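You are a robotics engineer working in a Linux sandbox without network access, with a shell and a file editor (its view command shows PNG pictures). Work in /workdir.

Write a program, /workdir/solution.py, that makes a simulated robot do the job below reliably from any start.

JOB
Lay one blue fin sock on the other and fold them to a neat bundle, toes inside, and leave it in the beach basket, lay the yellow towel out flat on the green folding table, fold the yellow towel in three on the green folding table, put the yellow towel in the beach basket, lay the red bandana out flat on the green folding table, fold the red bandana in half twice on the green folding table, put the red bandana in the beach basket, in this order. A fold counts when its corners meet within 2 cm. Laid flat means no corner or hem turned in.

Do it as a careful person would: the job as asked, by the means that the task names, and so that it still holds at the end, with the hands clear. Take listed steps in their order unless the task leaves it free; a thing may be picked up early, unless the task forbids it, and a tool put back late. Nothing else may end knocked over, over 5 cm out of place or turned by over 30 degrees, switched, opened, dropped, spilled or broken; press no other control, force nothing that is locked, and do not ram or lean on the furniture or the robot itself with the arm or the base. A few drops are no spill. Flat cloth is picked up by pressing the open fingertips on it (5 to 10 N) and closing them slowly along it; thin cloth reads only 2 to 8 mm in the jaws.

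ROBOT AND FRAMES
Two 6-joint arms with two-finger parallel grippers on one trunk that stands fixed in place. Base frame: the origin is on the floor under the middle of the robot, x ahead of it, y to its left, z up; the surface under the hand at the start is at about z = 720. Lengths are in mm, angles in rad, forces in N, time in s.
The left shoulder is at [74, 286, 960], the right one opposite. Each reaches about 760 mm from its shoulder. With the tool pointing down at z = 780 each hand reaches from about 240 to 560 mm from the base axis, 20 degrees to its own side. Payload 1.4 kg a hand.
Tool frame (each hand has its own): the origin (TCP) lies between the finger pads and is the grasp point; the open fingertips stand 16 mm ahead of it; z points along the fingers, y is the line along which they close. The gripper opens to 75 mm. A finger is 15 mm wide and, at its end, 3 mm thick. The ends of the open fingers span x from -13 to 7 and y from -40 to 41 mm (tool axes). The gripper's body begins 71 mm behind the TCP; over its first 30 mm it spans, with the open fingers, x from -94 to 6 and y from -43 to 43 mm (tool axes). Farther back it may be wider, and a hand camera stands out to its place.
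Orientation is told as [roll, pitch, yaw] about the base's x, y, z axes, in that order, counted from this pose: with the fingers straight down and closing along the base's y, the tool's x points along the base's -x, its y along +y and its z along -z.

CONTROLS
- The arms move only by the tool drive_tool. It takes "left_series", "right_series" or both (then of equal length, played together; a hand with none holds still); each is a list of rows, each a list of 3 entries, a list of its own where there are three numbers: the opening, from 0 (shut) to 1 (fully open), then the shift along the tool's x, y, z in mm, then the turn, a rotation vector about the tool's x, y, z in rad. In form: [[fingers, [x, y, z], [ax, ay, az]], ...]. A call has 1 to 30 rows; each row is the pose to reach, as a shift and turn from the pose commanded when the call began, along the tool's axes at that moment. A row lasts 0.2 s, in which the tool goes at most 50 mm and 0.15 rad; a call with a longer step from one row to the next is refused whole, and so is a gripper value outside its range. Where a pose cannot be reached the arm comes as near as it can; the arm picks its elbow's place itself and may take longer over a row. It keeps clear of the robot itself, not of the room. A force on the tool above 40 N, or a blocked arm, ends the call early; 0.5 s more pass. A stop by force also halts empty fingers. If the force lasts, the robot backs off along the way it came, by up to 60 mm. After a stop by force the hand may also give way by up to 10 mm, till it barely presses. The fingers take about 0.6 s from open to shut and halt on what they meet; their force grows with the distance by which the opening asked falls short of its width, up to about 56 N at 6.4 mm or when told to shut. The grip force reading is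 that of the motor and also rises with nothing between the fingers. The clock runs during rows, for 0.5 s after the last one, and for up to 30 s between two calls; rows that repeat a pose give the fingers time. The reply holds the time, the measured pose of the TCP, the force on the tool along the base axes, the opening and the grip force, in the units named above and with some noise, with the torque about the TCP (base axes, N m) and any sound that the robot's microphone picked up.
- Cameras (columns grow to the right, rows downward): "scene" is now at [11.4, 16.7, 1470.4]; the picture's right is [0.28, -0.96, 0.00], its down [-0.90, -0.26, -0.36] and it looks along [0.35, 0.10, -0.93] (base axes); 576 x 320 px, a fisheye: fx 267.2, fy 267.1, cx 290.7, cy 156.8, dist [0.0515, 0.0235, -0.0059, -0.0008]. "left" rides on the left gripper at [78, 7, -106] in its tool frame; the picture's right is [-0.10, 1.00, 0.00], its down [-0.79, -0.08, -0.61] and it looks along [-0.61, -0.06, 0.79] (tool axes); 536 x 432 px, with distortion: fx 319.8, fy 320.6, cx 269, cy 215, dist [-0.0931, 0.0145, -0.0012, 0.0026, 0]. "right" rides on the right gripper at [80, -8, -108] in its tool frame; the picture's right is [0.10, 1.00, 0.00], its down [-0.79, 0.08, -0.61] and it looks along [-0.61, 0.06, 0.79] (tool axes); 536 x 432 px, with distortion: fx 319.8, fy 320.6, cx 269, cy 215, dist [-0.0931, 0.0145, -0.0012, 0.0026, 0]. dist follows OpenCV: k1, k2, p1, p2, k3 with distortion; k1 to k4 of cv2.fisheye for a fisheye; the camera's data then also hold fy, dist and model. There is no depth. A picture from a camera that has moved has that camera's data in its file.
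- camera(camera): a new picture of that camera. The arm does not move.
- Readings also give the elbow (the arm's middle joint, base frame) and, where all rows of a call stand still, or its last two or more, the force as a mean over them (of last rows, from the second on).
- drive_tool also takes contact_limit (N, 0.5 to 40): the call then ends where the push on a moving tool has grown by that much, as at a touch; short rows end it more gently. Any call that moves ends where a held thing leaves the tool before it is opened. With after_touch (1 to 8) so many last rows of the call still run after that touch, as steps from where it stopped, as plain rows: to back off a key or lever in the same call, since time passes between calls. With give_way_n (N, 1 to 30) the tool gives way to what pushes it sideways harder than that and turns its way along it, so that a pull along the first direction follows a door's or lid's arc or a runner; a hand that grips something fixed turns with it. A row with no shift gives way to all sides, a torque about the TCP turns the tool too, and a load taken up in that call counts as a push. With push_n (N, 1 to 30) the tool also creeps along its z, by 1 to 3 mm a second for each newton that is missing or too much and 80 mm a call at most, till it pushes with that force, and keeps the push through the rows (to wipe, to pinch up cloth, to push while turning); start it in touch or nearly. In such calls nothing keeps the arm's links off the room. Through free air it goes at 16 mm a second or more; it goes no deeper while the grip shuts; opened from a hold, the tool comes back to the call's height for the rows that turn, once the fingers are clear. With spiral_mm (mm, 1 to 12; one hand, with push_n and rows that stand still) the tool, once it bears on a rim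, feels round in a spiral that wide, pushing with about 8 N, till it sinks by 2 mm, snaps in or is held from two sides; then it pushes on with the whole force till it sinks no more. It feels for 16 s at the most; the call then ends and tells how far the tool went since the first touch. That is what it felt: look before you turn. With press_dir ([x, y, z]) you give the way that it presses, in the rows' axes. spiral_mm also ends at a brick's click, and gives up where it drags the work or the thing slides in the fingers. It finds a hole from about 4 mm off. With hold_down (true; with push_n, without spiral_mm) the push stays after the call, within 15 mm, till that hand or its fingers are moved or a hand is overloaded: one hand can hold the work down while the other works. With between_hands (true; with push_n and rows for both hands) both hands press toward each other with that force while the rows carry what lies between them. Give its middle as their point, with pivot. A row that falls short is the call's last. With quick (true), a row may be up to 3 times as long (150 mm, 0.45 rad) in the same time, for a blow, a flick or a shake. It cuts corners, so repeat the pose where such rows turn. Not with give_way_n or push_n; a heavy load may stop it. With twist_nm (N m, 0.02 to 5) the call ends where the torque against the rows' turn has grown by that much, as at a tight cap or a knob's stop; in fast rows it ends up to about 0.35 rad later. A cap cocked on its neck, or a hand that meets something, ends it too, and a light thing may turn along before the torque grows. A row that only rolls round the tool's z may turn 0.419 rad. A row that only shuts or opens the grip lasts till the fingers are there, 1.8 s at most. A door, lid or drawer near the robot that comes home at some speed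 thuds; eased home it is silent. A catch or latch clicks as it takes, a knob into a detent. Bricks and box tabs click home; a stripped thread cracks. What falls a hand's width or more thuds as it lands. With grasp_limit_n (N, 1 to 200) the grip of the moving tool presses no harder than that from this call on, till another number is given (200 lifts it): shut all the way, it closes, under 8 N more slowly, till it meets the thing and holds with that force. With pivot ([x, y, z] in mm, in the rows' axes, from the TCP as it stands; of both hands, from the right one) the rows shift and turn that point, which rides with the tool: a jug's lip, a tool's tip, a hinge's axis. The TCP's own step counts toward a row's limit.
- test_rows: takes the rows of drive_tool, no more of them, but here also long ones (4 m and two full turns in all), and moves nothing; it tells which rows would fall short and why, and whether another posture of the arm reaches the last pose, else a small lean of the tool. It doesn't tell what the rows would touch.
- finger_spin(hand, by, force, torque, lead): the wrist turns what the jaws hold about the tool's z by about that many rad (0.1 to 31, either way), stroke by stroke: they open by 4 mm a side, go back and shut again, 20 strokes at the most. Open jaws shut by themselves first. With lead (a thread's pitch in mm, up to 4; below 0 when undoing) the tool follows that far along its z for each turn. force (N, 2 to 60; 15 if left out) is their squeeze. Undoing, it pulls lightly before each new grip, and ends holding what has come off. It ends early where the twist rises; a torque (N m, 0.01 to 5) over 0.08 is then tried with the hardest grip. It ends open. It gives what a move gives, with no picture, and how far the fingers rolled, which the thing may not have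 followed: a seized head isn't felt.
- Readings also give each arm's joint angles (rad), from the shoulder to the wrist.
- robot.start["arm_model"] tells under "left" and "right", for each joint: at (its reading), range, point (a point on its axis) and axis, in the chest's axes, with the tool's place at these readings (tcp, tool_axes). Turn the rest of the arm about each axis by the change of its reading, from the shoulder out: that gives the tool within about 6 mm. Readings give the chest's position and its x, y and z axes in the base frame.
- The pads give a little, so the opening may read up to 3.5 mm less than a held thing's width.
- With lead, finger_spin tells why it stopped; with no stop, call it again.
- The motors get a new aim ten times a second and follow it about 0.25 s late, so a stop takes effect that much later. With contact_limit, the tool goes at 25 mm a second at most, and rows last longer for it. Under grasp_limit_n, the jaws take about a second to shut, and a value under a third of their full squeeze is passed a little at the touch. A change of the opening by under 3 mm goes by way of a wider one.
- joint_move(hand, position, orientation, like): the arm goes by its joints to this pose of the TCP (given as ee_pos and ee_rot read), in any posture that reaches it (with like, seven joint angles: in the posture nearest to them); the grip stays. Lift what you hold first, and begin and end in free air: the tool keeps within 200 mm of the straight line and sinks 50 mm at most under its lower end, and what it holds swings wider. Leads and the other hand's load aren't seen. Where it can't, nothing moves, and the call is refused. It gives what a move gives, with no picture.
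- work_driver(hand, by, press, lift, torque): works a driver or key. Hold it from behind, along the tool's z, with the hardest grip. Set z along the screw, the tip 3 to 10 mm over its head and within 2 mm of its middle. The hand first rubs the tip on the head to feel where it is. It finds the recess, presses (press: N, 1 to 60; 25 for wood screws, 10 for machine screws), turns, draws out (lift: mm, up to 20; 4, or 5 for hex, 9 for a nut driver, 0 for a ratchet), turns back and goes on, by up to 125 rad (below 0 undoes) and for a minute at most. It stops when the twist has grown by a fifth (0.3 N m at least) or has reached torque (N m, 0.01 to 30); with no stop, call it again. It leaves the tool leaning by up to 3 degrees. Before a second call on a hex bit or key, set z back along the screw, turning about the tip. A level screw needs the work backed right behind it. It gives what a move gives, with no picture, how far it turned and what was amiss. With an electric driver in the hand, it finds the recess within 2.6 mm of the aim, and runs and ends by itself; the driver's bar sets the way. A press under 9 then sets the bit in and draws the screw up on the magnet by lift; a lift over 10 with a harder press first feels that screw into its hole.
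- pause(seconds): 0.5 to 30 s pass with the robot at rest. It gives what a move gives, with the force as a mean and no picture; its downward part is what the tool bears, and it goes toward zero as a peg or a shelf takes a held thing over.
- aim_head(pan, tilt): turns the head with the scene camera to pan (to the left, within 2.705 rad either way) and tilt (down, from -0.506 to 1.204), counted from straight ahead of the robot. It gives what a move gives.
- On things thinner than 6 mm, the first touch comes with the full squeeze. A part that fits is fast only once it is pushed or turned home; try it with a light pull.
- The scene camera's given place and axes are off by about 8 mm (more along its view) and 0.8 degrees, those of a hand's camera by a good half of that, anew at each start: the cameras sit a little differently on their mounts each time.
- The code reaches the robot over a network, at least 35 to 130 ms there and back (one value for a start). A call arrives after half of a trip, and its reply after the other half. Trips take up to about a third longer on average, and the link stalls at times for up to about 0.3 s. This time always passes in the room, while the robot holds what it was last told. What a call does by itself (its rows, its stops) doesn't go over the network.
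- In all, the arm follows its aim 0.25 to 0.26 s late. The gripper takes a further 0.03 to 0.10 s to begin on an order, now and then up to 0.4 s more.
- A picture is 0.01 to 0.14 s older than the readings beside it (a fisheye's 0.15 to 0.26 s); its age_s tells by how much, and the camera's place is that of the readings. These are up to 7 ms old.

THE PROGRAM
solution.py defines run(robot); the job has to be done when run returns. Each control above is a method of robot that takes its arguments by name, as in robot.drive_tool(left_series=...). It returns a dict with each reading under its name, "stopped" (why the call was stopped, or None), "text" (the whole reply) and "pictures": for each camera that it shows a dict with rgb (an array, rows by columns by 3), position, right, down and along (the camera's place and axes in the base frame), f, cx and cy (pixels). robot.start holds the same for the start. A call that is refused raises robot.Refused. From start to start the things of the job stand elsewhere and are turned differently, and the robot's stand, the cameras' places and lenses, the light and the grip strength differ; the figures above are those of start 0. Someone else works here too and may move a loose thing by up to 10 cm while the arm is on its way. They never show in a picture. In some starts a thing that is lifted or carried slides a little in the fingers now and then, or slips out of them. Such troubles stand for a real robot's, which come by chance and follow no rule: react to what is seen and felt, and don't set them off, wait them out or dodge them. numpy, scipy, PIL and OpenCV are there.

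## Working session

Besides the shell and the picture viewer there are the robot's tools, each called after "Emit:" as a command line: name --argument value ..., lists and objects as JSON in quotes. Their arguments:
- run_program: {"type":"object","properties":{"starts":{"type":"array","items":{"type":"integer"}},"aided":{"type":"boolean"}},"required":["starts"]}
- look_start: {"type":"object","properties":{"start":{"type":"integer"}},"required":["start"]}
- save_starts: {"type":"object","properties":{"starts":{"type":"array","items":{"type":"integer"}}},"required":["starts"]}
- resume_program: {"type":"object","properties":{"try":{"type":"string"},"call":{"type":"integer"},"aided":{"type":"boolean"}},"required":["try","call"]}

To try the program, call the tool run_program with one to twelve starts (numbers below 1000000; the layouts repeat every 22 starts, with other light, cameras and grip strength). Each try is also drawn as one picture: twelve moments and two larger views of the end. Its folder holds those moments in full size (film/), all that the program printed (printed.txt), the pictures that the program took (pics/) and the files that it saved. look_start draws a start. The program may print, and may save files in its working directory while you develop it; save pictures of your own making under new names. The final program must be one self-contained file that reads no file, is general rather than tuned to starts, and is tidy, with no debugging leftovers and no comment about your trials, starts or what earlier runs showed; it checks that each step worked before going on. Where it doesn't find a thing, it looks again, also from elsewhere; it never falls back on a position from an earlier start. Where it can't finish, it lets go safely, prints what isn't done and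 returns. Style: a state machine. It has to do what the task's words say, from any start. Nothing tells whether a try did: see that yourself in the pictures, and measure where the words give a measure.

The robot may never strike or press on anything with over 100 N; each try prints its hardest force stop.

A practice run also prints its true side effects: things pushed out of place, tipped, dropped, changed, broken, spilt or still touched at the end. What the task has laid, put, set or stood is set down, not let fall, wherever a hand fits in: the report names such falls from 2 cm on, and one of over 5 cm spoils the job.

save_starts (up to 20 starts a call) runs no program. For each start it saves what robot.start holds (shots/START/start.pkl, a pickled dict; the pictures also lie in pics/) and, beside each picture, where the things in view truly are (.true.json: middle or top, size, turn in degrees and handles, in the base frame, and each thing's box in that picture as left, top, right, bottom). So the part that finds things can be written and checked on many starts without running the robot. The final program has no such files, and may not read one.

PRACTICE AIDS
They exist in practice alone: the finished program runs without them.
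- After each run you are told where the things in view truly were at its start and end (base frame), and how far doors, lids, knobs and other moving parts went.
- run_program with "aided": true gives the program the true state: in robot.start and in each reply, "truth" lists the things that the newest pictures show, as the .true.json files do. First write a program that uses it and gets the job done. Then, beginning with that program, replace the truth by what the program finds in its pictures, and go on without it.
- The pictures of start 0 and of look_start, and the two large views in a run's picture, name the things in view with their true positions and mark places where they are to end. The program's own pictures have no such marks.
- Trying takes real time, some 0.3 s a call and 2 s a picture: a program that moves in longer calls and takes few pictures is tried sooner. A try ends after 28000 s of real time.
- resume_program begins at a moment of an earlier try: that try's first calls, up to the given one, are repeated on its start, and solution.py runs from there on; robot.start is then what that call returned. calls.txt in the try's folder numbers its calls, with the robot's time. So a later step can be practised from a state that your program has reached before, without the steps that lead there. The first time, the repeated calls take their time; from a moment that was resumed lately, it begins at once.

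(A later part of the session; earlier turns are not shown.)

```bash
cd /workdir && cat src/e_plan.py src/f_bench.py | cut -c1-260
```

```text
# ---------------------------------------------------------------- planning grips

PINCH_TILT = 0.62
ARMS_APART = 14.0
HOVER = 60.0


def seen_outlines(patches):
    return np.vstack([np.zeros((0, 2))] + [patch.outline[patch.real] for patch in patches])


class Spot:
    """A place to pinch: one finger comes down so deep inside the cloth's outline, the other a gap further out."""

    YAWS = 24

    def __init__(self, point, inward, depth, slack=0.55, pointed=False, gap=None):
        self.point, self.inward, self.depth = np.array(point, float), unit(inward), depth
        self.slack, self.pointed = slack, pointed
        self.gap = gap or depth + 12.0

    def shifted(self, by):
        spot = copy.copy(self)
        spot.point = self.point + by
        return spot

    def carried(self, pivot, goal, turn):
        """This spot once the cloth's point at the pivot has come to the goal, and the cloth has turned."""
        spot = copy.copy(self)
        spot.point, spot.inward = goal + turned(self.point - pivot, turn), turned(self.inward, turn)
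        return spot

    def sighted(self, patches):
        """Where this spot lies on outlines seen anew; None if it is not there."""
        seen = [corner.point for patch in patches for corner in patch.corners()
                if self.pointed and corner.inward @ self.inward > 0.7 and dist(corner.point, self.point) < 30]
        seen = seen or [point for patch in patches for point in patch.outline[patch.real] if dist(point, self.point) < 35]
        return min(seen, key=lambda point: dist(point, self.point), default=None)

    def closing(self, pose):
        """The way from the outer to the inner finger of a hand in this pose."""
        across = perp(direction(pose[YAW]))
        return across * np.sign(across @ self.inward)

    def pose(self, like, deeper=0.0, dip=0.0):
        """The pinch's pose for a hand that is turned like this one, rolled by dip onto its outer finger."""
        gap, closing = min(JAW, self.gap + deeper), self.closing(like)
        pose = altered(like, self.point + (self.depth + deeper) * self.inward - gap / 2 * closing, gap=gap)
        pose[ROLL] += dip * (closing @ perp(direction(pose[YAW])))
        return pose

    def options(self, hand, tilts=(0.0,)):
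        """The poses with which this hand can pinch here, each with its awkwardness, handiest first."""
        if dist(self.point, ARM_BASE[hand]) > 670:
            return []
        bearing, found = outward(hand, self.point), []
        for angle in np.linspace(0, 2 * math.pi, self.YAWS, endpoint=False):
            off = abs(wrap(angle, math.pi))
            twist = wrap(heading(perp(self.inward)) + angle - bearing)
            if off > self.slack or abs(twist) > MAX_TWIST:
                continue
            upright = self.pose([0, 0, TABLE_Z, bearing + twist, 0, 0, 0])
            for tilt in tilts:
                pose = stance(hand, upright[:2], 0, upright[YAW], tilt, upright[GAP], PINCH_TILT)
                if pose is not None and within_reach(hand, altered(pose, height=HOVER), 6.0):
                    found.append((1.0 * off**2 + 0.1 * abs(twist) + 0.5 * abs(pose[TILT]), pose))
        return sorted(found, key=lambda option: option[0])


class HemCorner(Spot):
    """The place where two straight sides of a flat cloth meet, whatever the shape of its very tip."""

    YAWS = 36

    def __init__(self, point, sides, depth, gap=None):
        super().__init__(point, sides[0] + sides[1], depth, slack=0.55, gap=gap)
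        self.sides = sides

    def sighted(self, patches):
        ring = seen_outlines(patches) - self.point
        shifts = []
        for along, inward in (self.sides, self.sides[::-1]):
            beside = ring[(abs(ring @ along - 60) < 40) & (abs(ring @ inward) < np.minimum(30, ring @ along - 5))]
            if len(beside) >= 6:
                shifts.append(np.median(beside @ inward) * inward)
        return self.point + sum(shifts) if shifts else None


class Flank(Spot):
    """A place on a flat cloth's side, to be pinched with both fingers on the cloth, closing along that side."""

    INSET = 22.0

    def __init__(self, point, along, across):
        super().__init__(point, along, 0.0, gap=50.0)
        self.across = across

    def pose(self, like, deeper=0.0, dip=0.0):
        return altered(like, self.point + self.INSET * self.across, gap=self.gap + deeper)

    def sighted(self, patches):
        ring = seen_outlines(patches) - self.point
        beside = ring[(abs(ring @ self.inward) < 50) & (abs(ring @ self.across) < 30)]
        return self.point + np.median(beside @ self.across) * self.across if len(beside) >= 6 else None


class Bulk(Spot):
    """A place well inside a cloth, to be gripped with both fingers on it."""

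    def __init__(self, point, across, slack, gap=JAW):
        super().__init__(point, across, gap / 2, slack, gap=gap)

    def pose(self, like, deeper=0.0, dip=0.0):
        return altered(like, self.point, gap=min(JAW, self.gap + deeper))

    def sighted(self, patches):
        return self.point if any(dist(patch.cells(), self.point).min() < 10 for patch in patches) else None


class Grip:
    """How a hand is to pinch a spot, and by how much it is to turn before it lets go again."""

    def __init__(self, hand, spot, pose, cost, turn=0.0):
        self.hand, self.spot, self.pose, self.cost, self.turn = hand, spot, pose, cost, turn
        self.balls = np.array([pose_balls(hand, altered(pose, height=height)) for height in (0, HOVER)])


def one_hand_grip(spot, hands=HANDS):
    """The handiest way to pinch a spot; None if it is out of reach."""
    grips = [Grip(hand, spot, pose, cost + dist(pose[:2], ARM_BASE[hand]) / 1000)
             for hand in hands for cost, pose in spot.options(hand)]
    return min(grips, key=lambda grip: grip.cost, default=None)


def two_hand_grips(first, second, finish):
    """The ways to pinch two spots at once, handiest first, each as {hand: Grip}.

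    finish(left spot, right spot) tells where each hand is to let go and by how much it turns till then.
    """
    ranked = []
    for spots in ((first, second), (second, first)):
        sides = []
        for hand, spot, (end, turn) in zip(HANDS, spots, finish(*spots)):
            sides.append([Grip(hand, spot, pose, cost + 0.1 * abs(turn) + max(0.0, dist(end, ARM_BASE[hand]) - 520) / 200
                               + max(0.0, abs(pose[YAW] + turn - outward(hand, end)) - MAX_TWIST), turn)
                          for cost, pose in spot.options(hand, (0.0, 0.4)) if pose[TILT] > -0.05])
        if sides:
            ranked += itertools.product(*sides)
    for left, right in sorted(ranked, key=lambda pair: pair[0].cost + pair[1].cost):
        if balls_gap(left.balls, right.balls).min() > ARMS_APART:
            yield {"left": left, "right": right}


def carrying_options(hand, wishes):
    """The poses in which a hand can meet its wish (xy, height, yaw, lean), with their awkwardness."""
    xy, height, yaw, lean = wishes[hand]
    inward, onward = unit(wishes[OTHER[hand]][0] - xy), direction(outward(hand, xy))
    leans = (lean, lean + 0.35 * inward, lean + 0.45 * onward, lean + 0.9 * onward, lean + 0.5 * (inward + onward))
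    poses = [poise(hand, xy, height, yaw + twist, trial) for twist in (0.0, -0.4, 0.4, -0.9, 0.9) for trial in leans]
    return [pose for pose in poses if pose is not None]


def passable(before, after):
    """Whether the arms keep clear of each other from one pair of poses to the next."""
    return all(arms_gap({hand: before[hand] + share * (after[hand] - before[hand]) for hand in HANDS}) > ARMS_APART - 5
               for share in (1.0, 0.5, 0.25, 0.75))


def clear_path(steps, start):
    """The paths {hand: poses} on which both hands follow a list of wishes {hand: (xy, height, yaw, lean)}."""
    pairs = [start] + [{hand: poise(hand, *wishes[hand]) for hand in HANDS} for wishes in steps]
    if any(pose is None for pair in pairs for pose in pair.values()):
        raise Setback("a part of the way is out of reach")
    if not all(map(passable, pairs, pairs[1:])):
        pairs = dodging_path(steps, start)
    return {hand: [pair[hand] for pair in pairs[1:]] for hand in HANDS}


def dodging_path(steps, start, beam=6):
    """Pairs of poses that meet the wishes' places, the hands turning and leaning out of each other's way."""
    def strain(pose, yaw, lean):
        return (pose[YAW] - yaw)**2 + dist(lean_of(pose), lean)**2

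    trails = [(0.0, [start])]
    for wishes in steps:
        options = [carrying_options(hand, wishes) for hand in HANDS]
        left, right = (np.array([pose_balls(hand, pose) for pose in poses]) for hand, poses in zip(HANDS, options))
        gaps = balls_gap(left[:, None], right[None])
        costs = np.array([cost + np.add.outer(*([strain(pose, *wishes[hand][2:])
                                                 + strain(pose, trail[-1][hand][YAW], lean_of(trail[-1][hand]))
                                                 for pose in poses] for hand, poses in zip(HANDS, options)))
                          for cost, trail in trails]) + np.clip(40 - gaps, 0, None) / 40
        longer = {}
        for t, i, j in zip(*np.unravel_index(np.argsort(costs, axis=None), costs.shape)):
            pair = {"left": options[0][i], "right": options[1][j]}
            if len(longer) < beam and gaps[i, j] > ARMS_APART and (i, j) not in longer and passable(trails[t][1][-1], pair):
                longer[i, j] = costs[t, i, j], trails[t][1] + [pair]
        if not longer:
            raise Setback("the two hands cannot go this way together")
        trails = list(longer.values())
    return trails[0][1]


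def swing_path(hand, start, goal, clearance, lead):
    """Poses from start to goal: up, round the arm's base and down; lead tells how far the swing runs ahead of the reach."""
    high, over = (altered(pose, rise=max(0.0, TABLE_Z + clearance - pose[Z])) for pose in (start, goal))
    first, last = (np.array([dist(pose[:2], ARM_BASE[hand]), outward(hand, pose), pose[Z],
                             wrap(pose[YAW] - outward(hand, pose)), *pose[TILT:]]) for pose in (high, over))
    midway = (first + last) / 2 + lead * (last - first) * [-0.5, 0.5, 0, 0, -0.5, -0.5, 0]
    marks = np.vstack([np.linspace(first, midway, 7), np.linspace(midway, last, 7)[1:]])
    poses = [np.array([*(ARM_BASE[hand] + radius * direction(bearing)), z, bearing + twist, *rest])
             for radius, bearing, z, twist, *rest in marks]
    eased = [poise(hand, pose[:2], pose[Z] - TABLE_Z, pose[YAW], lean_of(pose), 6.0) for pose in poses]
    return [start] + [pose if ease is None else altered(ease, gap=pose[GAP]) for pose, ease in zip(poses, eased)] + [goal]


def plan_travel(starts, goals, clearance):
    """The moves, each as {hand: poses}, that take the hands to their goals together or in turn."""
    moving = [hand for hand in HANDS if abs(goals[hand] - starts[hand]).max() > 1e-3]
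    best = (math.inf, [])
    for height in (clearance, 80.0):
        options = [[swing_path(hand, starts[hand], goals[hand], height, lead) for lead in (0, 1, -1)]
                   if hand in moving else [[starts[hand]]] for hand in HANDS]
        options = [[(path, np.array([pose_balls(hand, pose) for pose in path])) for path in paths]
                   for hand, paths in zip(HANDS, options)]
        for order in ([HANDS], [["left"], ["right"]], [["right"], ["left"]]):
            for (left_path, left), (right_path, right) in itertools.product(*options):
                if len(order) == 1:
                    gaps = balls_gap(left, right)
                else:
                    left_first = order[0] == ["left"]
                    gaps = np.r_[balls_gap(left, right[left_first - 1]), balls_gap(left[-left_first], right)]
                risk = (np.clip(ARMS_APART + 15 - gaps, 0, None)**2).sum() + 300 * (height < clearance)
                if risk < best[0]:
                    paths = {"left": left_path[1:], "right": right_path[1:]}
                    best = risk, [{hand: paths[hand] for hand in group if hand in moving} for group in order]
        if best[0] < 300:
            break
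    return [paths for paths in best[1] if paths]
# ---------------------------------------------------------------- the table and what the hands do on it

TRAVEL_HEIGHT = 150.0
PINCH_FORCE = 6.0
SLIDE_FORCE = 4.0
STROKE_FORCE = 1.5
SLIDE_STRETCH = 8.0


def run_through(flags, index):
    """The first and last index of the longest run of true flags that comes near index."""
    labels, count = ndimage.label(flags)
    runs = [np.nonzero(labels == i + 1)[0] for i in range(count)]
    runs = [run for run in runs if run[0] - 30 < index < run[-1] + 30 and len(run) > 100]
    if not runs:
        raise Setback("the green table is not in view")
    return max(runs, key=len)[[0, -1]]


def find_table(chart, basket):
    """The table's top, as far as it is seen, up to the basket's outer side."""
    green = chart.mask("green")
    cloths = grown(chart.mask("blue") | chart.mask("yellow") | chart.mask("red"), 3)
    share = green.astype(float) / np.maximum((chart.seen & ~cloths | green)[abs(chart.grid[:, 0, 1]) < 400].sum(0), 60)
    xs, ys = chart.grid[0, :, 0], chart.grid[:, 0, 1]
    near, far = run_through(share[abs(ys) < 400].sum(0) > 0.3, np.searchsorted(xs, 400))
    side = np.sign(basket.centre[1])
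    covered = (green | (basket.inside(chart.grid) > -25))[:, near:far].mean(1) > 0.15
    right, left = run_through(covered & (side * ys < (side * basket.corners()[:, 1]).max()), np.searchsorted(ys, 0))
    low, high = np.array([xs[near], ys[right]]), np.array([xs[far], ys[left]])
    return Rect((low + high) / 2, 0.0, high - low)


def rim_lines(chart):
    """How much each cell of a chart looks like a piece of the basket's thin teal rim."""
    r, g, b = cv2.GaussianBlur(chart.image, (0, 0), 1).transpose(2, 0, 1)
    teal = (b - r) / (r + g + b + 0.3) * chart.seen
    ridges = np.clip(cv2.morphologyEx(teal, cv2.MORPH_TOPHAT, disc(12 / chart.step)), 0, 0.15)
    return cv2.GaussianBlur(ridges, (0, 0), 4 / chart.step) * shrunk(chart.seen, 3)


def find_basket(chart):
    """The basket's rim round its weave, on a chart drawn at the rim's height."""
    rim = rim_lines(chart)
    weave = shrunk(grown(chart.mask("tan"), 1), 1)
    parts = pieces(grown(shrunk(weave, 20 / chart.step), 20 / chart.step), 45000 / chart.step**2)
    guesses = [Rect.around(chart.grid[part]) for part in parts]
    fits = [fitted_rim(chart, rim, guess) for guess in guesses if guess.size.max() < 600]
    strength, basket = max(fits, key=lambda fit: fit[0], default=(0.0, None))
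    note("rim", [round(f[0], 3) for f in fits])  # dbg
    if strength < 0.08:
        raise Setback("the basket is not in view")
    return basket


def fitted_rim(chart, rim, guess):
    """Moves each side of a guessed rectangle onto the strongest line beside it."""
    best = (-1.0, None)
    shifts = np.arange(-20, 36, 2.0)
    for angle in guess.angle + np.radians(np.arange(-4, 4.1, 0.5)):
< truncated lines 300-376 >
...RAVEL_HEIGHT):
        """Takes empty hands to these poses, over everything that lies on the table and clear of each other."""
        starts = {hand: self.rig.pose(hand) for hand in HANDS}
        for paths in plan_travel(starts, {**starts, **goals}, clearance):
            self.rig.move(paths, speed=420.0, turn_rate=1.3, quick=True)

    def roomy(self, hand, pose):
        """Whether the arm keeps to the room over the table, or to the robot's own width."""
        reach = 560.0 if self.table is None else max(560.0, (SIDE[hand] * self.table.corners()[:, 1]).max() + 25)
        balls = pose_balls(hand, pose)
        return (SIDE[hand] * balls[:, 1] + np.minimum(balls[:, 3], 54)).max() < reach

    def parking(self, hand, bearing):
        """The arm drawn in, and swung outward by up to this angle."""
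        poses = [stance(hand, ARM_BASE[hand] + 270 * direction(angle * SIDE[hand]), 215, gap=50)
                 for angle in np.arange(bearing, 0.25, -0.1)]
        return next((pose for pose in poses if self.roomy(hand, pose)), poses[-1])

    def park(self, hands=HANDS, wide=False):
        """Swings the arms out of the head camera's view of the table's middle."""
        self.travel({hand: self.parking(hand, 1.2 if wide else 0.55) for hand in hands})
        for hand in hands:
            self.rig.anchor(hand)

    # -- looking

    def overview(self, pan=0.0, height=3.0):
        low, _, high, _ = self.table.corners(margin=30)
        return Chart(self.rig.look_from_head(pan), low, high, 2.0, height)

    def survey(self):
        """Finds the table and the basket, looking past the arms stretched ahead and then swung out."""
        self.travel({hand: stance(hand, (530, 145 * SIDE[hand]), 175, gap=50) for hand in HANDS})
        views = [self.rig.look_from_head(pan) for pan in (0.6, -0.6)]
        self.park(wide=True)
        views.append(self.rig.look_from_head())
        level, at_rim = ([Chart(view, (120, -1150), (1050, 1150), 3.0, height) for view in views]
                         for height in (0.0, self.RIM_HEIGHT))
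        for charts in (level, at_rim):
            for other in charts[1:]:
                charts[0].seen = shrunk(charts[0].seen, 8) | charts[0].seen & ~other.seen
                charts[0].complete_with(other)
        self.basket = find_basket(at_rim[0])
        self.table = find_table(level[0], self.basket)
        note("table", self.table.centre, self.table.size, "basket", self.basket.centre, self.basket.size, self.basket.angle)  # dbg
        show("survey", at_rim[0], [self.basket.corners(), self.table.corners()])  # dbg

    def track_basket(self):
        """Looks where the basket stands now, from the head and from the hand beside it, and returns these views."""
        hand, centre = self.basket_hand, self.basket.centre
        views = [self.rig.look_from_head(0.6 * SIDE[hand]), self.rig.look_from_hand(hand)]
        wide, close = (Chart(view, centre - 390, centre + 390, 3.0, self.RIM_HEIGHT) for view in views)
        wide.complete_with(close)
        self.basket = matched_rim(wide, self.basket)
        show("track", wide, [self.basket.corners()])  # dbg
        return views

    def look_into_basket(self, colour, ahead):
        """The patches of this colour in and round the basket, as seen from above the place so far ahead of its middle."""
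        hand, centre, place = self.basket_hand, self.basket.centre, self.by_basket(ahead, 0)
        poses = (self.viewpoint(hand, place + back * unit(ARM_BASE[hand] - place), height)
                 for back in sorted(range(-100, 300, 20), key=abs) for height in (340.0, 300.0, 260.0))
        self.travel({hand: self.over_rim(hand, next((pose for pose in poses if pose is not None), None))})
        wide, chart = (Chart(view, centre - 330, centre + 330, 2.0, 18.0) for view in self.track_basket())
        chart.complete_with(wide)
        return chart.patches(colour, 2000, self.off_weave(chart) & (self.table.inside(chart.grid) > -10))

    def off_weave(self, chart):
        """The cells of a chart that show something else than the basket's weave, which may pass for yellow."""
        return chart.seen & ~(chart.mask("weave") & (self.basket.inside(chart.grid) > -50))

    def on_table(self, chart):
        """The cells of a chart that show the table's top rather than the basket or the floor."""
        rim = self.basket.corners(margin=6)
        lean = 1 + self.RIM_HEIGHT / 700
        shadow = cv2.convexHull(np.vstack([rim, rim * lean]).astype(np.float32))[:, 0]
        return (self.table.inside(chart.grid) > -8) & ~chart.polygon(shadow) & chart.seen

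    def close_look(self, hand, xy, radius=150.0, height=3.0):
        return Chart(self.rig.look_from_hand(hand), xy - radius, xy + radius, 1.0, height)

    def viewpoint(self, hand, target, height=200.0, twist=0.0):
        """A pose from which the hand's camera sees the target clear of the fingers."""
        yaw = outward(hand, target) + twist
        for tilt in np.arange(-0.25, 1.0, 0.05):
            camera = tool_axes([0, 0, 0, 0.0, tilt, 0.0, 0]) @ [75.0, 0.0, -123.0]
            back = (height + camera[2]) * math.tan(tilt + 0.36) + camera[0]
            pose = stance(hand, target - back * direction(yaw), height, yaw, tilt, JAW, max_tilt=tilt, min_tilt=tilt)
            if pose is not None:
                return pose
        return None

    def calibrate(self):
        """Matches the hands to the head camera, by the socks' outlines and light touches on the table."""
        rig = self.rig
        self.park(wide=True)
        rig.mounts["scene"] = np.zeros(6)
        scene = rig.look_from_head()
        chart = Chart(scene, *self.table.corners()[[0, 2]], 2.0, Calibration.LEVEL - TABLE_Z)
        socks = chart.patches("blue", 8000, self.on_table(chart))
        if not socks:
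            raise Setback("the socks are not in view")
        calibration = Calibration(scene, socks)
        middle = np.mean([sock.centre for sock in socks], axis=0)
        bare = chart.grid[chart.depth(grown(chart.mask("green"), 2) & self.on_table(chart)) > 60][::7]
        for hand in HANDS:
            arm = rig.arms[hand]
            shots = [(middle, 260, 0.0), (middle, 230, -0.8), (middle, 230, 0.8), (middle - [70, 0], 130, 0.0),
                     (middle + [90, 0], 150, 0.4 * SIDE[hand]), (middle, 190, -0.3 * SIDE[hand]), (middle, 330, 0.0)]
            poses = [self.viewpoint(hand, *shot) for shot in shots]
            for pose in [pose for pose in poses if pose is not None][:5]:
                self.travel({hand: pose}, clearance=130)
                calibration.add_picture(arm, rig.snapshot(hand), "blue")
            for wish, tilt in (((280, 130 * SIDE[hand]), 0.0), ((570, 130 * SIDE[hand]), 0.45)):
                spots = (stance(hand, xy, 25, tilt=tilt, max_tilt=PINCH_TILT, gap=10)
                         for xy in bare[np.argsort(dist(bare, wish))][:300])
                pose = next((pose for pose in spots if pose is not None), None)
                if pose is not None:
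                    self.travel({hand: pose})
                    if self.touch(hand, pose):
                        calibration.add_touch(arm)
            self.park([hand])
        if calibration.solve() > 3.0:
            raise Setback("the cameras do not agree on where the socks lie")
        calibration.apply(rig)

    def set_up(self):
        self.survey()
        self.calibrate()
        self.survey()
        return DONE

    def touch(self, hand, pose):
        """Lowers the fingertips until the table holds them up."""
        for height in (-5, -12, -19, -26):
            self.rig.move({hand: altered(pose, height=height)}, speed=60)
            level = self.rig.arms[hand].tip()[2]
            if level - (TABLE_Z + height) > 9:
                return True
        return False

    # -- gripping

    def clear_of_plate(self, hand, pose):
        """A pinch's pose, tilted a little if the arm would else have to roll a finger off the table to spare its plate."""
        def crowding(trial):
            return max(0.0, 9 - plate_gap(hand, self.rig.arms[hand].joints_for(pressing(hand, trial, PINCH_FORCE))))

        trials = [pose + change * np.eye(len(pose))[TILT] for change in (0.0, 0.1, -0.1, 0.2, -0.2)]
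        return min((trial for trial in trials if abs(trial[TILT]) < PINCH_TILT + 0.1), key=crowding)

    def settle(self, goals, speed=120.0, tolerance=1.5):
        """Moves to these poses and takes out the sideways error that the joints' friction leaves."""
        self.rig.move({hand: [altered(goal, rise=25), goal] for hand, goal in goals.items()}, speed)
        errors = {hand: goal[:2] - self.rig.arms[hand].tip()[:2] for hand, goal in goals.items()}
        return {hand: altered(goal, goal[:2] + np.clip(errors[hand], -8, 8) * (dist(errors[hand], 0) > tolerance))
                for hand, goal in goals.items()}

    def press(self, poses, thickness, force):
        """Sets the fingertips on the cloth under these poses and presses on it."""
        poses = self.settle({hand: altered(pose, height=thickness + 10) for hand, pose in poses.items()})
        poses = {hand: altered(pose, height=thickness / 2) for hand, pose in poses.items()}
        self.rig.move({hand: [pose, pressing(hand, pose, force)] for hand, pose in poses.items()}, speed=55)

    def slide(self, paths, thickness):
        """Presses the fingertips on the cloth and takes it along these paths, keeping it taut between two hands."""
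        if len(paths) == 2:
            paths = {hand: [altered(pose, pose[:2] + stretch * unit(pose[:2] - other[:2])) for pose, other, stretch
                            in zip(path, paths[OTHER[hand]], np.linspace(0, SLIDE_STRETCH, len(path)))]
                     for hand, path in paths.items()}
        self.travel({hand: altered(path[0], height=HOVER) for hand, path in paths.items()})
        self.press({hand: path[0] for hand, path in paths.items()}, thickness, SLIDE_FORCE)
        self.rig.move({hand: [pressing(hand, pose, SLIDE_FORCE) for pose in path] for hand, path in paths.items()}, speed=80)
        self.rig.move({hand: [path[-1], altered(path[-1], height=HOVER)] for hand, path in paths.items()}, speed=130)

    def stroke(self, hand, path, rest, thickness):
        """Strokes the cloth lightly along this path, while the other hand holds it down in the pose rest."""
        self.travel({hand: altered(path[0], height=HOVER), OTHER[hand]: altered(rest, height=HOVER)}, clearance=90)
        self.rig.move({hand: altered(path[0], rise=20), OTHER[hand]: altered(rest, height=thickness + 10)}, speed=120)
        self.rig.move({OTHER[hand]: [rest, pressing(OTHER[hand], rest, PINCH_FORCE)],
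                       hand: [altered(path[0], rise=10), path[0]] + [pressing(hand, pose, STROKE_FORCE) for pose in path]}, speed=60)
        self.rig.move({hand: [altered(path[-1], height=height) for height in (25, HOVER)],
                       OTHER[hand]: [rest, altered(rest, height=HOVER)]}, speed=120)

    def pinch(self, poses, thickness, shifts):
        """Presses the open fingertips on the cloth under these poses and closes them slowly along it."""
        rig = self.rig
        self.press(poses, thickness, PINCH_FORCE)
        note("pinch", {h: (rig.arms[h].tip().round(), rig.arms[h].force, round(rig.pose(h)[Z] - TABLE_Z)) for h in poses}, level=2)  # dbg
        try:
            rig.play({hand: [altered(rig.pose(hand), rig.pose(hand)[:2] + (1 - share) * shifts[hand], gap=share * pose[GAP])
                             for share in (0.72, 0.45, 0.2, 0.0)] for hand, pose in poses.items()})
        except Setback:
            rig.play({hand: [altered(rig.pose(hand), gap=0.0)] for hand in poses})
        note("  width", {h: rig.arms[h].width for h in poses}, level=2)  # dbg

    def release(self, hands, gap=30.0):
        """Opens the hands and lifts them off."""
        opened = {hand: altered(self.rig.pose(hand), gap=min(JAW, self.rig.arms[hand].width + gap)) for hand in hands}
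        self.rig.move(opened, speed=70)
        self.rig.move({hand: altered(pose, rise=45) for hand, pose in opened.items()}, speed=120)

    def smooth_out(self, ways, sweep=38.0):
        """Lets go with the inner fingers keeping still, and strokes the pinched cloth outward these ways."""
        arms = self.rig.arms
        stroke = [{hand: altered(arms[hand].pose, gap=arms[hand].width + 22) for hand in ways}]
        for out in np.linspace(0, sweep, 5):
            places = {hand: np.maximum(pose[:2] + (pose[GAP] / 2 + out) * ways[hand], [PLATE_FRONT + 62, -math.inf])
                      for hand, pose in stroke[0].items()}
            try:
                poses = {hand: arms[hand].leaned_into_reach(altered(pose, places[hand])) for hand, pose in stroke[0].items()}
            except Setback:
                break
            if len(poses) == 2 and arms_gap(poses) < min(ARMS_APART, arms_gap(stroke[0])) - 5:
                break
            stroke.append(poses)
        first, last = ({hand: altered(pose, rise=pose[GAP] / 2 * abs(math.sin(pose[ROLL]))) for hand, pose in poses.items()}
                       for poses in (stroke[:2][-1], stroke[-1]))
        self.rig.move(first, speed=60)
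        self.rig.move(last, speed=70)
        self.rig.move({hand: [altered(last[hand], rise=25), altered(first[hand], rise=45, gap=JAW)] for hand in ways}, speed=130)

    def part_arms(self):
        """Swings the arms a little away from each other if they have come close."""
        poses = {hand: self.rig.pose(hand) for hand in HANDS}
        if arms_gap(poses) < ARMS_APART + 10:
            for hand, pose in poses.items():
                pose[:2] = ARM_BASE[hand] + turned(pose[:2] - ARM_BASE[hand], 0.15 * SIDE[hand])
                pose[Z:TILT] += 15, 0.15 * SIDE[hand]
            self.rig.move(poses, speed=100)

    def let_go(self):
        """Lays down whatever the hands hold, on the table or in the basket below them, and opens them."""
        rig, paths = self.rig, {}
        shut = [hand for hand in HANDS if rig.pose(hand)[GAP] < 1]
        for hand in shut:
            pose = rig.pose(hand)
            height = pose[Z] - TABLE_Z
            if height < 200 and self.basket.inside(pose[:2]) > -40:
                paths[hand] = [altered(pose, height=min(height, self.RIM_HEIGHT + 10))]
            elif height > 30:
                y = np.clip(pose[Y], self.middle - 200, self.middle + 200) if height > 200 else pose[Y]
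                x = np.clip(pose[X] - 0.4 * height, min(pose[X], 290), 600)
                paths[hand] = [poise(hand, (pose[X], y), height, pose[YAW], lean_of(pose)),
                               poise(hand, (x, y), 20, pose[YAW], lean_of(pose) * (height < 150))]
        try:
            if any(rig.arms[hand].holds() for hand in paths):
                rig.move(paths, speed=180)
        finally:
            self.part_arms()
            if shut:
                self.release(shut)
```

```bash
cd /workdir && sed -n 1,270p src/i_spread.py | cut -c1-240
```

```text
# ---------------------------------------------------------------- handling cloth

HANG_HEIGHT = 620.0
# How far ahead the hands are, row by row, as they swing a hanging cloth out.
SWING = (360, 440, 570, 670, 620, 535, 460, 390)
LONG_SWING = (385, 465, 597, 700, 670, 585, 500, 420)
SWING_MIDDLE = 456.0
OVERTURN = 1.06
SMOOTH_SLIDE = 5200.0
STROKE_RUN = 85.0
WARP_LEEWAY = 5.0
# How much deeper each try of a pinch goes, and how far the hand rolls onto its outer finger for it.
PINCH_TRIES = ((0.0, 0.04), (6.0, 0.1), (10.0, 0.17), (18.0, 0.0))
LAYER_TRIES = ((3.0, 0.05), (6.0, 0.07), (12.0, 0.04), (6.0, 0.1), (12.0, 0.15))


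def trailing(length, run):
    """(way gone, height) of a hand that lays a hanging cloth so that its end trails behind and does not tuck under."""
    lead = min(150.0, 0.35 * run)
    return [(0.0, length + 20), (0.3 * lead, length - 15), (lead, length - 0.5 * lead),
            ((lead + run) / 2, 0.42 * (length - 0.5 * lead)), (run - 25, 22.0), (run, 6.0)]


def upright(pose):
    """Whether there is such a pose, and the hand stands steep enough in it to press on cloth."""
    return pose is not None and dist(lean_of(pose), 0) < 0.75


def on_far_side(left, right):
    """Whether the cloth lies on the robot's side of these two spots."""
    return (left.inward + right.inward) @ perp(unit(left.point - right.point)) > 0.5


def rumpling(cells, flow, first, second):
    """How much two hands at these places push and shear, rather than pull, a cloth whose cells are to go these ways."""
    offsets = cells - np.array([first, second])[:, None]
    ahead, aside = (offsets * flow).sum(-1), (offsets * perp(flow)).sum(-1)
    load = abs(aside.mean(1)).max() / (dist(first, second) + 1)
    return (0.5 + load) * (np.clip(ahead, 0, None)**2 + 0.4 * aside**2).min(0).mean()


class Handler:
    """Finds, takes and carries one kind of cloth."""

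    def __init__(self, bench, fabric):
        self.bench, self.rig, self.fabric = bench, bench.rig, fabric
        self.chart = None

    def find(self):
        """The patches of this cloth on the table, largest first, from a view that shows them whole if any does."""
        bench, views = self.bench, []
        for wide, pan in ((False, 0.0), (True, 0.0), (True, 0.5), (True, -0.5)):
            bench.park(wide=wide)
            chart = bench.overview(pan)
            patches = chart.patches(self.fabric.colour, 3000, bench.on_table(chart))
            views.append((min((patch.real.mean() for patch in patches), default=-1.0), patches))
            if views[-1][0] > 0.97:
                break
        patches = max(views, key=lambda view: view[0])[1]
        if not patches:
            raise Setback(f"the {self.fabric.name} is not in view")
        self.chart = patches[0].chart
        return patches

    def handiest(self, grips):
        if not grips:
            raise Setback(f"the {self.fabric.name} lies out of reach")
        return min(grips, key=lambda grip: grip.cost)

    def closer(self, hand, spot):
        """The spot as the hand's own camera sees it."""
        chart = self.bench.close_look(hand, spot.point)
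        point = spot.sighted(chart.patches(self.fabric.colour, 600, self.bench.off_weave(chart)))
        if point is None:
            raise Setback(f"the {self.fabric.name} is not where it was seen")
        note("closer", hand, spot.point, point - spot.point, level=2)  # dbg
        show("close", chart, [], [point], self.fabric.colour)  # dbg
        return spot.shifted(point - spot.point)

    def left_behind(self, hand):
        """Whether a layer of cloth, with its white border, shows beyond the corner that this hand has lifted."""
        view, arm = self.rig.look_from_hand(hand), self.rig.arms[hand]
        below = view.on_plane(view.pixels(arm.tip()), TABLE_Z)[0]
        chart = Chart(view, below - 110, below + 110, 1.0)
        cloth, beyond = chart.mask(self.fabric.colour), (chart.grid - below) @ unit(np.cross(arm.frame()[1][:, 0], arm.tip() - view.origin)[:2])
        beyond *= -np.sign(beyond[cloth].sum())
        border = (chart.mask("white") & ~grown(chart.mask("green"), 4) & (chart.image[..., 1] > 0.75 * chart.image[..., 0])
                  & (dist(chart.grid, below) > 25))
        note("  behind", hand, (beyond[cloth] > 27).sum(), (beyond[border] > 10).sum(), np.sort(dist(own(self.fabric.colour), arm.tip()))[:2].round())  # dbg
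        return (beyond[cloth] > 27).sum() >= 20 and (beyond[border] > 10).sum() >= 15

    def take(self, grips, steady=0.0, layered=False, dip=0.0, pad=0.0):
        """Pinches the spots and lifts them a little; tells how far inside each spot the cloth is held.

        With steady, the inner finger keeps still, so that the rest of the cloth stays in place.
        With layered, the pinch is repeated until it has the lowest layer too.
        The pad is how much thicker than one layer all that lies under the fingers is.
        """
        bench, rig = self.bench, self.rig
        bench.travel({hand: altered(grip.pose, height=HOVER + pad, gap=70) for hand, grip in grips.items()})
        spots, bites = {hand: grip.spot for hand, grip in grips.items()}, {}
        for deeper, roll in LAYER_TRIES if layered else PINCH_TRIES:
            spots = {hand: self.closer(hand, spot) for hand, spot in spots.items()}
            poses = {hand: spot.pose(grips[hand].pose, deeper, dip + roll) for hand, spot in spots.items()}
            if steady or deeper:
                poses = {hand: bench.clear_of_plate(hand, pose) for hand, pose in poses.items()}
            halves = {hand: pose[GAP] / 2 * spots[hand].closing(pose) for hand, pose in poses.items()}
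            bites.update({hand: (spot.depth + deeper) * spot.inward for hand, spot in spots.items()})
            bench.pinch(poses, self.fabric.thickness + pad, {hand: steady * half for hand, half in halves.items()})
            w0 = {h: rig.arms[h].width for h in spots}  # dbg
            lifted = {hand: altered(pose, pose[:2] + (steady + 0.3 * layered) * halves[hand], 45 if layered else 14 + pad, gap=0)
                      for hand, pose in poses.items()}
            try:
                rig.move(lifted, speed=110)
            except Setback:
                rig.move(lifted, speed=110)
            note("PINCH", self.fabric.name, deeper, roll, [(poses[h][:2].round(), round(wrap(heading(perp(grips[h].spot.inward)) - poses[h][YAW], math.pi), 2), round(poses[h][TILT], 2), w0[h], rig.arms[h].width, nearest(self.fabric.colour, 
            partial = [hand for hand in spots if layered and rig.arms[hand].holds() and self.left_behind(hand)]
            if partial:
                shots(rig, partial)  # dbg
                rig.move({hand: altered(lifted[hand], poses[hand][:2] + halves[hand], 9 + self.fabric.thickness)
                          for hand in partial}, speed=110)
                bench.smooth_out({hand: -spots[hand].inward for hand in partial})
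            spots = {hand: spot for hand, spot in spots.items() if not rig.arms[hand].holds()}
            if not spots:
                return bites
            rig.move({hand: altered(poses[hand], height=HOVER + pad, gap=70) for hand in spots})
        raise Setback(f"the pinch missed the {self.fabric.name}")

    def stroke(self, ends, way, rests, level):
        """Strokes the cloth this way up to the first of these ends that is in reach, and tells whether one is.

        The other hand holds the cloth, which lies so high, at one of the rests.
        """
        for end, hand, slant in itertools.product(ends, sorted(HANDS, key=lambda hand: -SIDE[hand] * way[1]), (0.0, -0.6, 0.6)):
            other, bearing = OTHER[hand], outward(hand, end)
            yaw = bearing + wrap(heading(perp(way)) + slant - bearing, math.pi)
            path = [poise(hand, end - run * way, level / 2, yaw) for run in (STROKE_RUN, 0.0)]
            if not all(map(upright, path)):
                continue
            balls = np.array([pose_balls(hand, pose) for pose in path])
            leans = (0.0, 0.0), 0.4 * way, (0.0, 0.4 * SIDE[hand]), (0.0, 0.7 * SIDE[hand])
            for place, lean, twist in itertools.product(rests, leans, (0.0, -0.9, 0.9)):
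                rest = poise(other, place, level / 2, outward(other, place) + twist, lean)
                if upright(rest) and balls_gap(balls, pose_balls(other, rest)[None]).min() > ARMS_APART + 12:
                    note("stroke", hand, end.round(), way, dist(end, ends[0]), place.round())  # dbg
                    self.bench.stroke(hand, [altered(pose, gap=2) for pose in path], altered(rest, gap=40), level)
                    return True
        return False

    def flatten(self, corner, level):
        """Strokes a corner out toward its tip, and tells whether the hands reach it."""
        return self.stroke([corner.point + depth * corner.inward for depth in (-10, 0, 10, 20)], -corner.inward,
                           [corner.point + depth * corner.inward for depth in (210, 235, 185)], level)

    def check_held(self, hands):
        if not all(self.rig.arms[hand].holds() for hand in hands):
            raise Setback(f"the {self.fabric.name} slipped out of the fingers")

    def hanging_length(self, hands):
        """How far the cloth reaches down from the hands."""
        x, y, z = np.mean([self.rig.arms[hand].tip() for hand in hands], axis=0)
        view = self.rig.look_from_head()
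        ys, zs = np.meshgrid(y + np.arange(-260, 260, 4.0), np.arange(z, TABLE_Z, -4.0))
        where = view.pixels(np.stack([np.full_like(ys, x), ys, zs], -1)).astype(np.float32)
        cloth = shrunk(coloured(cv2.remap(view.image, where, None, cv2.INTER_LINEAR), self.fabric.colour), 1)
        parts = pieces(grown(cloth, 4), 300)
        if not parts:
            raise Setback(f"the {self.fabric.name} does not hang from the hands")
        return z - zs[parts[0] & cloth].min() + 4


class SheetHandler(Handler):
    """Lays out the towel or the bandana, and slides it about on the table."""

    def __init__(self, bench, fabric):
        super().__init__(bench, fabric)
        self.released, self.known, self.shunned, self.presented, self.stroked = [], [], [], [], set()
        self.diagonal, self.opened = False, False
        self.slides, self.leeway = 0, 0.0
        self.way = direction(0.0)
        self.chance = np.random.default_rng(0)

    def look(self):
        sheet = Sheet(self.find()[0], self.fabric)
        show(self.fabric.name, sheet.patch.chart, [], [sheet.patch.outline[sheet.hems > 0.5][::4] + 8 * sheet.patch.normals[sheet.hems > 0.5][::4], [c.point for c, f in sheet.corners if f > 0.5]], self.fabric.colour)  # dbg
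        return sheet

    def both(self, steps, **pace):
        """Takes both hands through a list of wishes."""
        self.rig.move(clear_path(steps, {hand: self.rig.pose(hand) for hand in HANDS}), **pace)

    def trail(self, grip, worth):
        """Hangs the cloth from one hand and draws it out across the table, so that a corner comes last."""
        rig, hand, middle = self.rig, grip.hand, self.bench.middle
        self.take({hand: grip})
        held = rig.pose(hand)
        rig.move({hand: [altered(held, height=HOVER), poise(hand, [max(held[X], 300), held[Y]], 260, held[YAW]),
                         poise(hand, (480, middle), HANG_HEIGHT)]})
        length = min(self.hanging_length([hand]), math.hypot(*self.fabric.sides) - 15)
        start, end = np.array([500, middle - 210 * SIDE[hand]]), np.array([330, middle + 250 * SIDE[hand]])
        note("length", length, lowest(self.fabric.colour, rig), level=2)  # dbg
        path = [poise(hand, start + along * unit(end - start), height)
                for along, height in trailing(length, dist(start, end))]
        rig.move({hand: path[:4]}, speed=380, turn_rate=1.6, quick=True)
        rig.move({hand: path[4:]}, speed=170)
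        self.bench.release([hand])
        self.remember([(end, worth)], diagonal=False)
        self.known.append((end + length * unit(start - end), 0.7))

    def remember(self, places, diagonal):
        """Notes where the hands let go, what those holds were worth, and whether they were opposite corners."""
        self.released, self.diagonal = [place for place, _ in places], diagonal
        self.known = [(place, 1.7 if diagonal else worth) for place, worth in places]
        self.shunned, self.presented, self.stroked, self.slides = [], [], set(), 0

    def laying_finish(self, left, right):
        """Where two hands hold the cloth up abreast, and by how much they turn for that.

        An open cloth is not taken by its far side if it is too long to be laid outward.
        """
        swing = wrap(math.pi / 2 - heading(left.point - right.point))
        lengthwise = dist(left.point, right.point) < 0.7 * self.fabric.sides[1]
        if abs(swing) > 1.2 or self.opened and lengthwise and on_far_side(left, right):
            return []
        return [(self.aloft() + [0, SIDE[hand] * dist(left.point, right.point) / 2],
                 swing + wrap(-heading(spot.inward) - swing, math.pi)) for hand, spot in zip(HANDS, (left, right))]

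    def aloft(self):
        return np.array([450.0, self.bench.middle])

    def abreast(self, grips, x, height, span):
        """The wishes of two hands that hold the cloth up square to the robot."""
        return {hand: (np.array([x, self.bench.middle + SIDE[hand] * span / 2]), height,
                       grip.pose[YAW] + grip.turn,
                       np.array([max(0.0, height - 40) / 430, -SIDE[hand] * np.clip((340 - span) / 300, 0, 0.5)]))
                for hand, grip in grips.items()}

    def plan_hoist(self, grips):
        left, right = (grips[hand].pose[:2] for hand in HANDS)
        centre, span, swing = (left + right) / 2, dist(left, right), wrap(math.pi / 2 - heading(left - right))
        steps = [{hand: (centre + share * (self.aloft() - centre) + turned(grip.pose[:2] - centre, share * swing) * (1 - 20 / span),
                         height, grip.pose[YAW] + share * grip.turn, (1 - share) * lean_of(grip.pose))
                  for hand, grip in grips.items()}
                 for share, height in ((0.0, HOVER), (0.12, 150), (0.3, 270), (0.55, 370), (0.8, 460), (1.0, 530))]
        steps[-1] = self.abreast(grips, self.aloft()[0], 530, span - 20)
        hoist = clear_path(steps, {hand: grip.pose for hand, grip in grips.items()})
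        clear_path([self.abreast(grips, x, height, span - 20) for x, height in ((670, 450), (460, 220), (self.bench.near + 40, 8))],
                   {hand: hoist[hand][-1] for hand in HANDS})
        return hoist

    def tauten(self, grips):
        """Draws the hands apart till the cloth holds them back, and tells how far apart they then are."""
        rig = self.rig
        span = dist(*(rig.pose(hand)[:2] for hand in HANDS))
        for asked in np.arange(span + 20, 1.06 * math.hypot(*self.fabric.sides), 18):
            self.both([self.abreast(grips, self.aloft()[0], 530, asked)])
            self.check_held(HANDS)
            span = dist(*(arm.tip() for arm in rig.arms.values()))
            if asked - span > 13:
                break
        return span

    def swing_out(self, grips, span, length, away):
        """Swings the hanging cloth out and draws it back, so that its hem lands trailing; with away, the other way round."""
        def at(x, height, slack=12.0):
            return self.abreast(grips, max(2 * SWING_MIDDLE - x, 266) if away else x, height, span - slack)

        end, high = np.clip(640 - length, self.bench.near + 62, 310), min(length + 40, 540)
        start, *xs = LONG_SWING if length > 440 else SWING
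```

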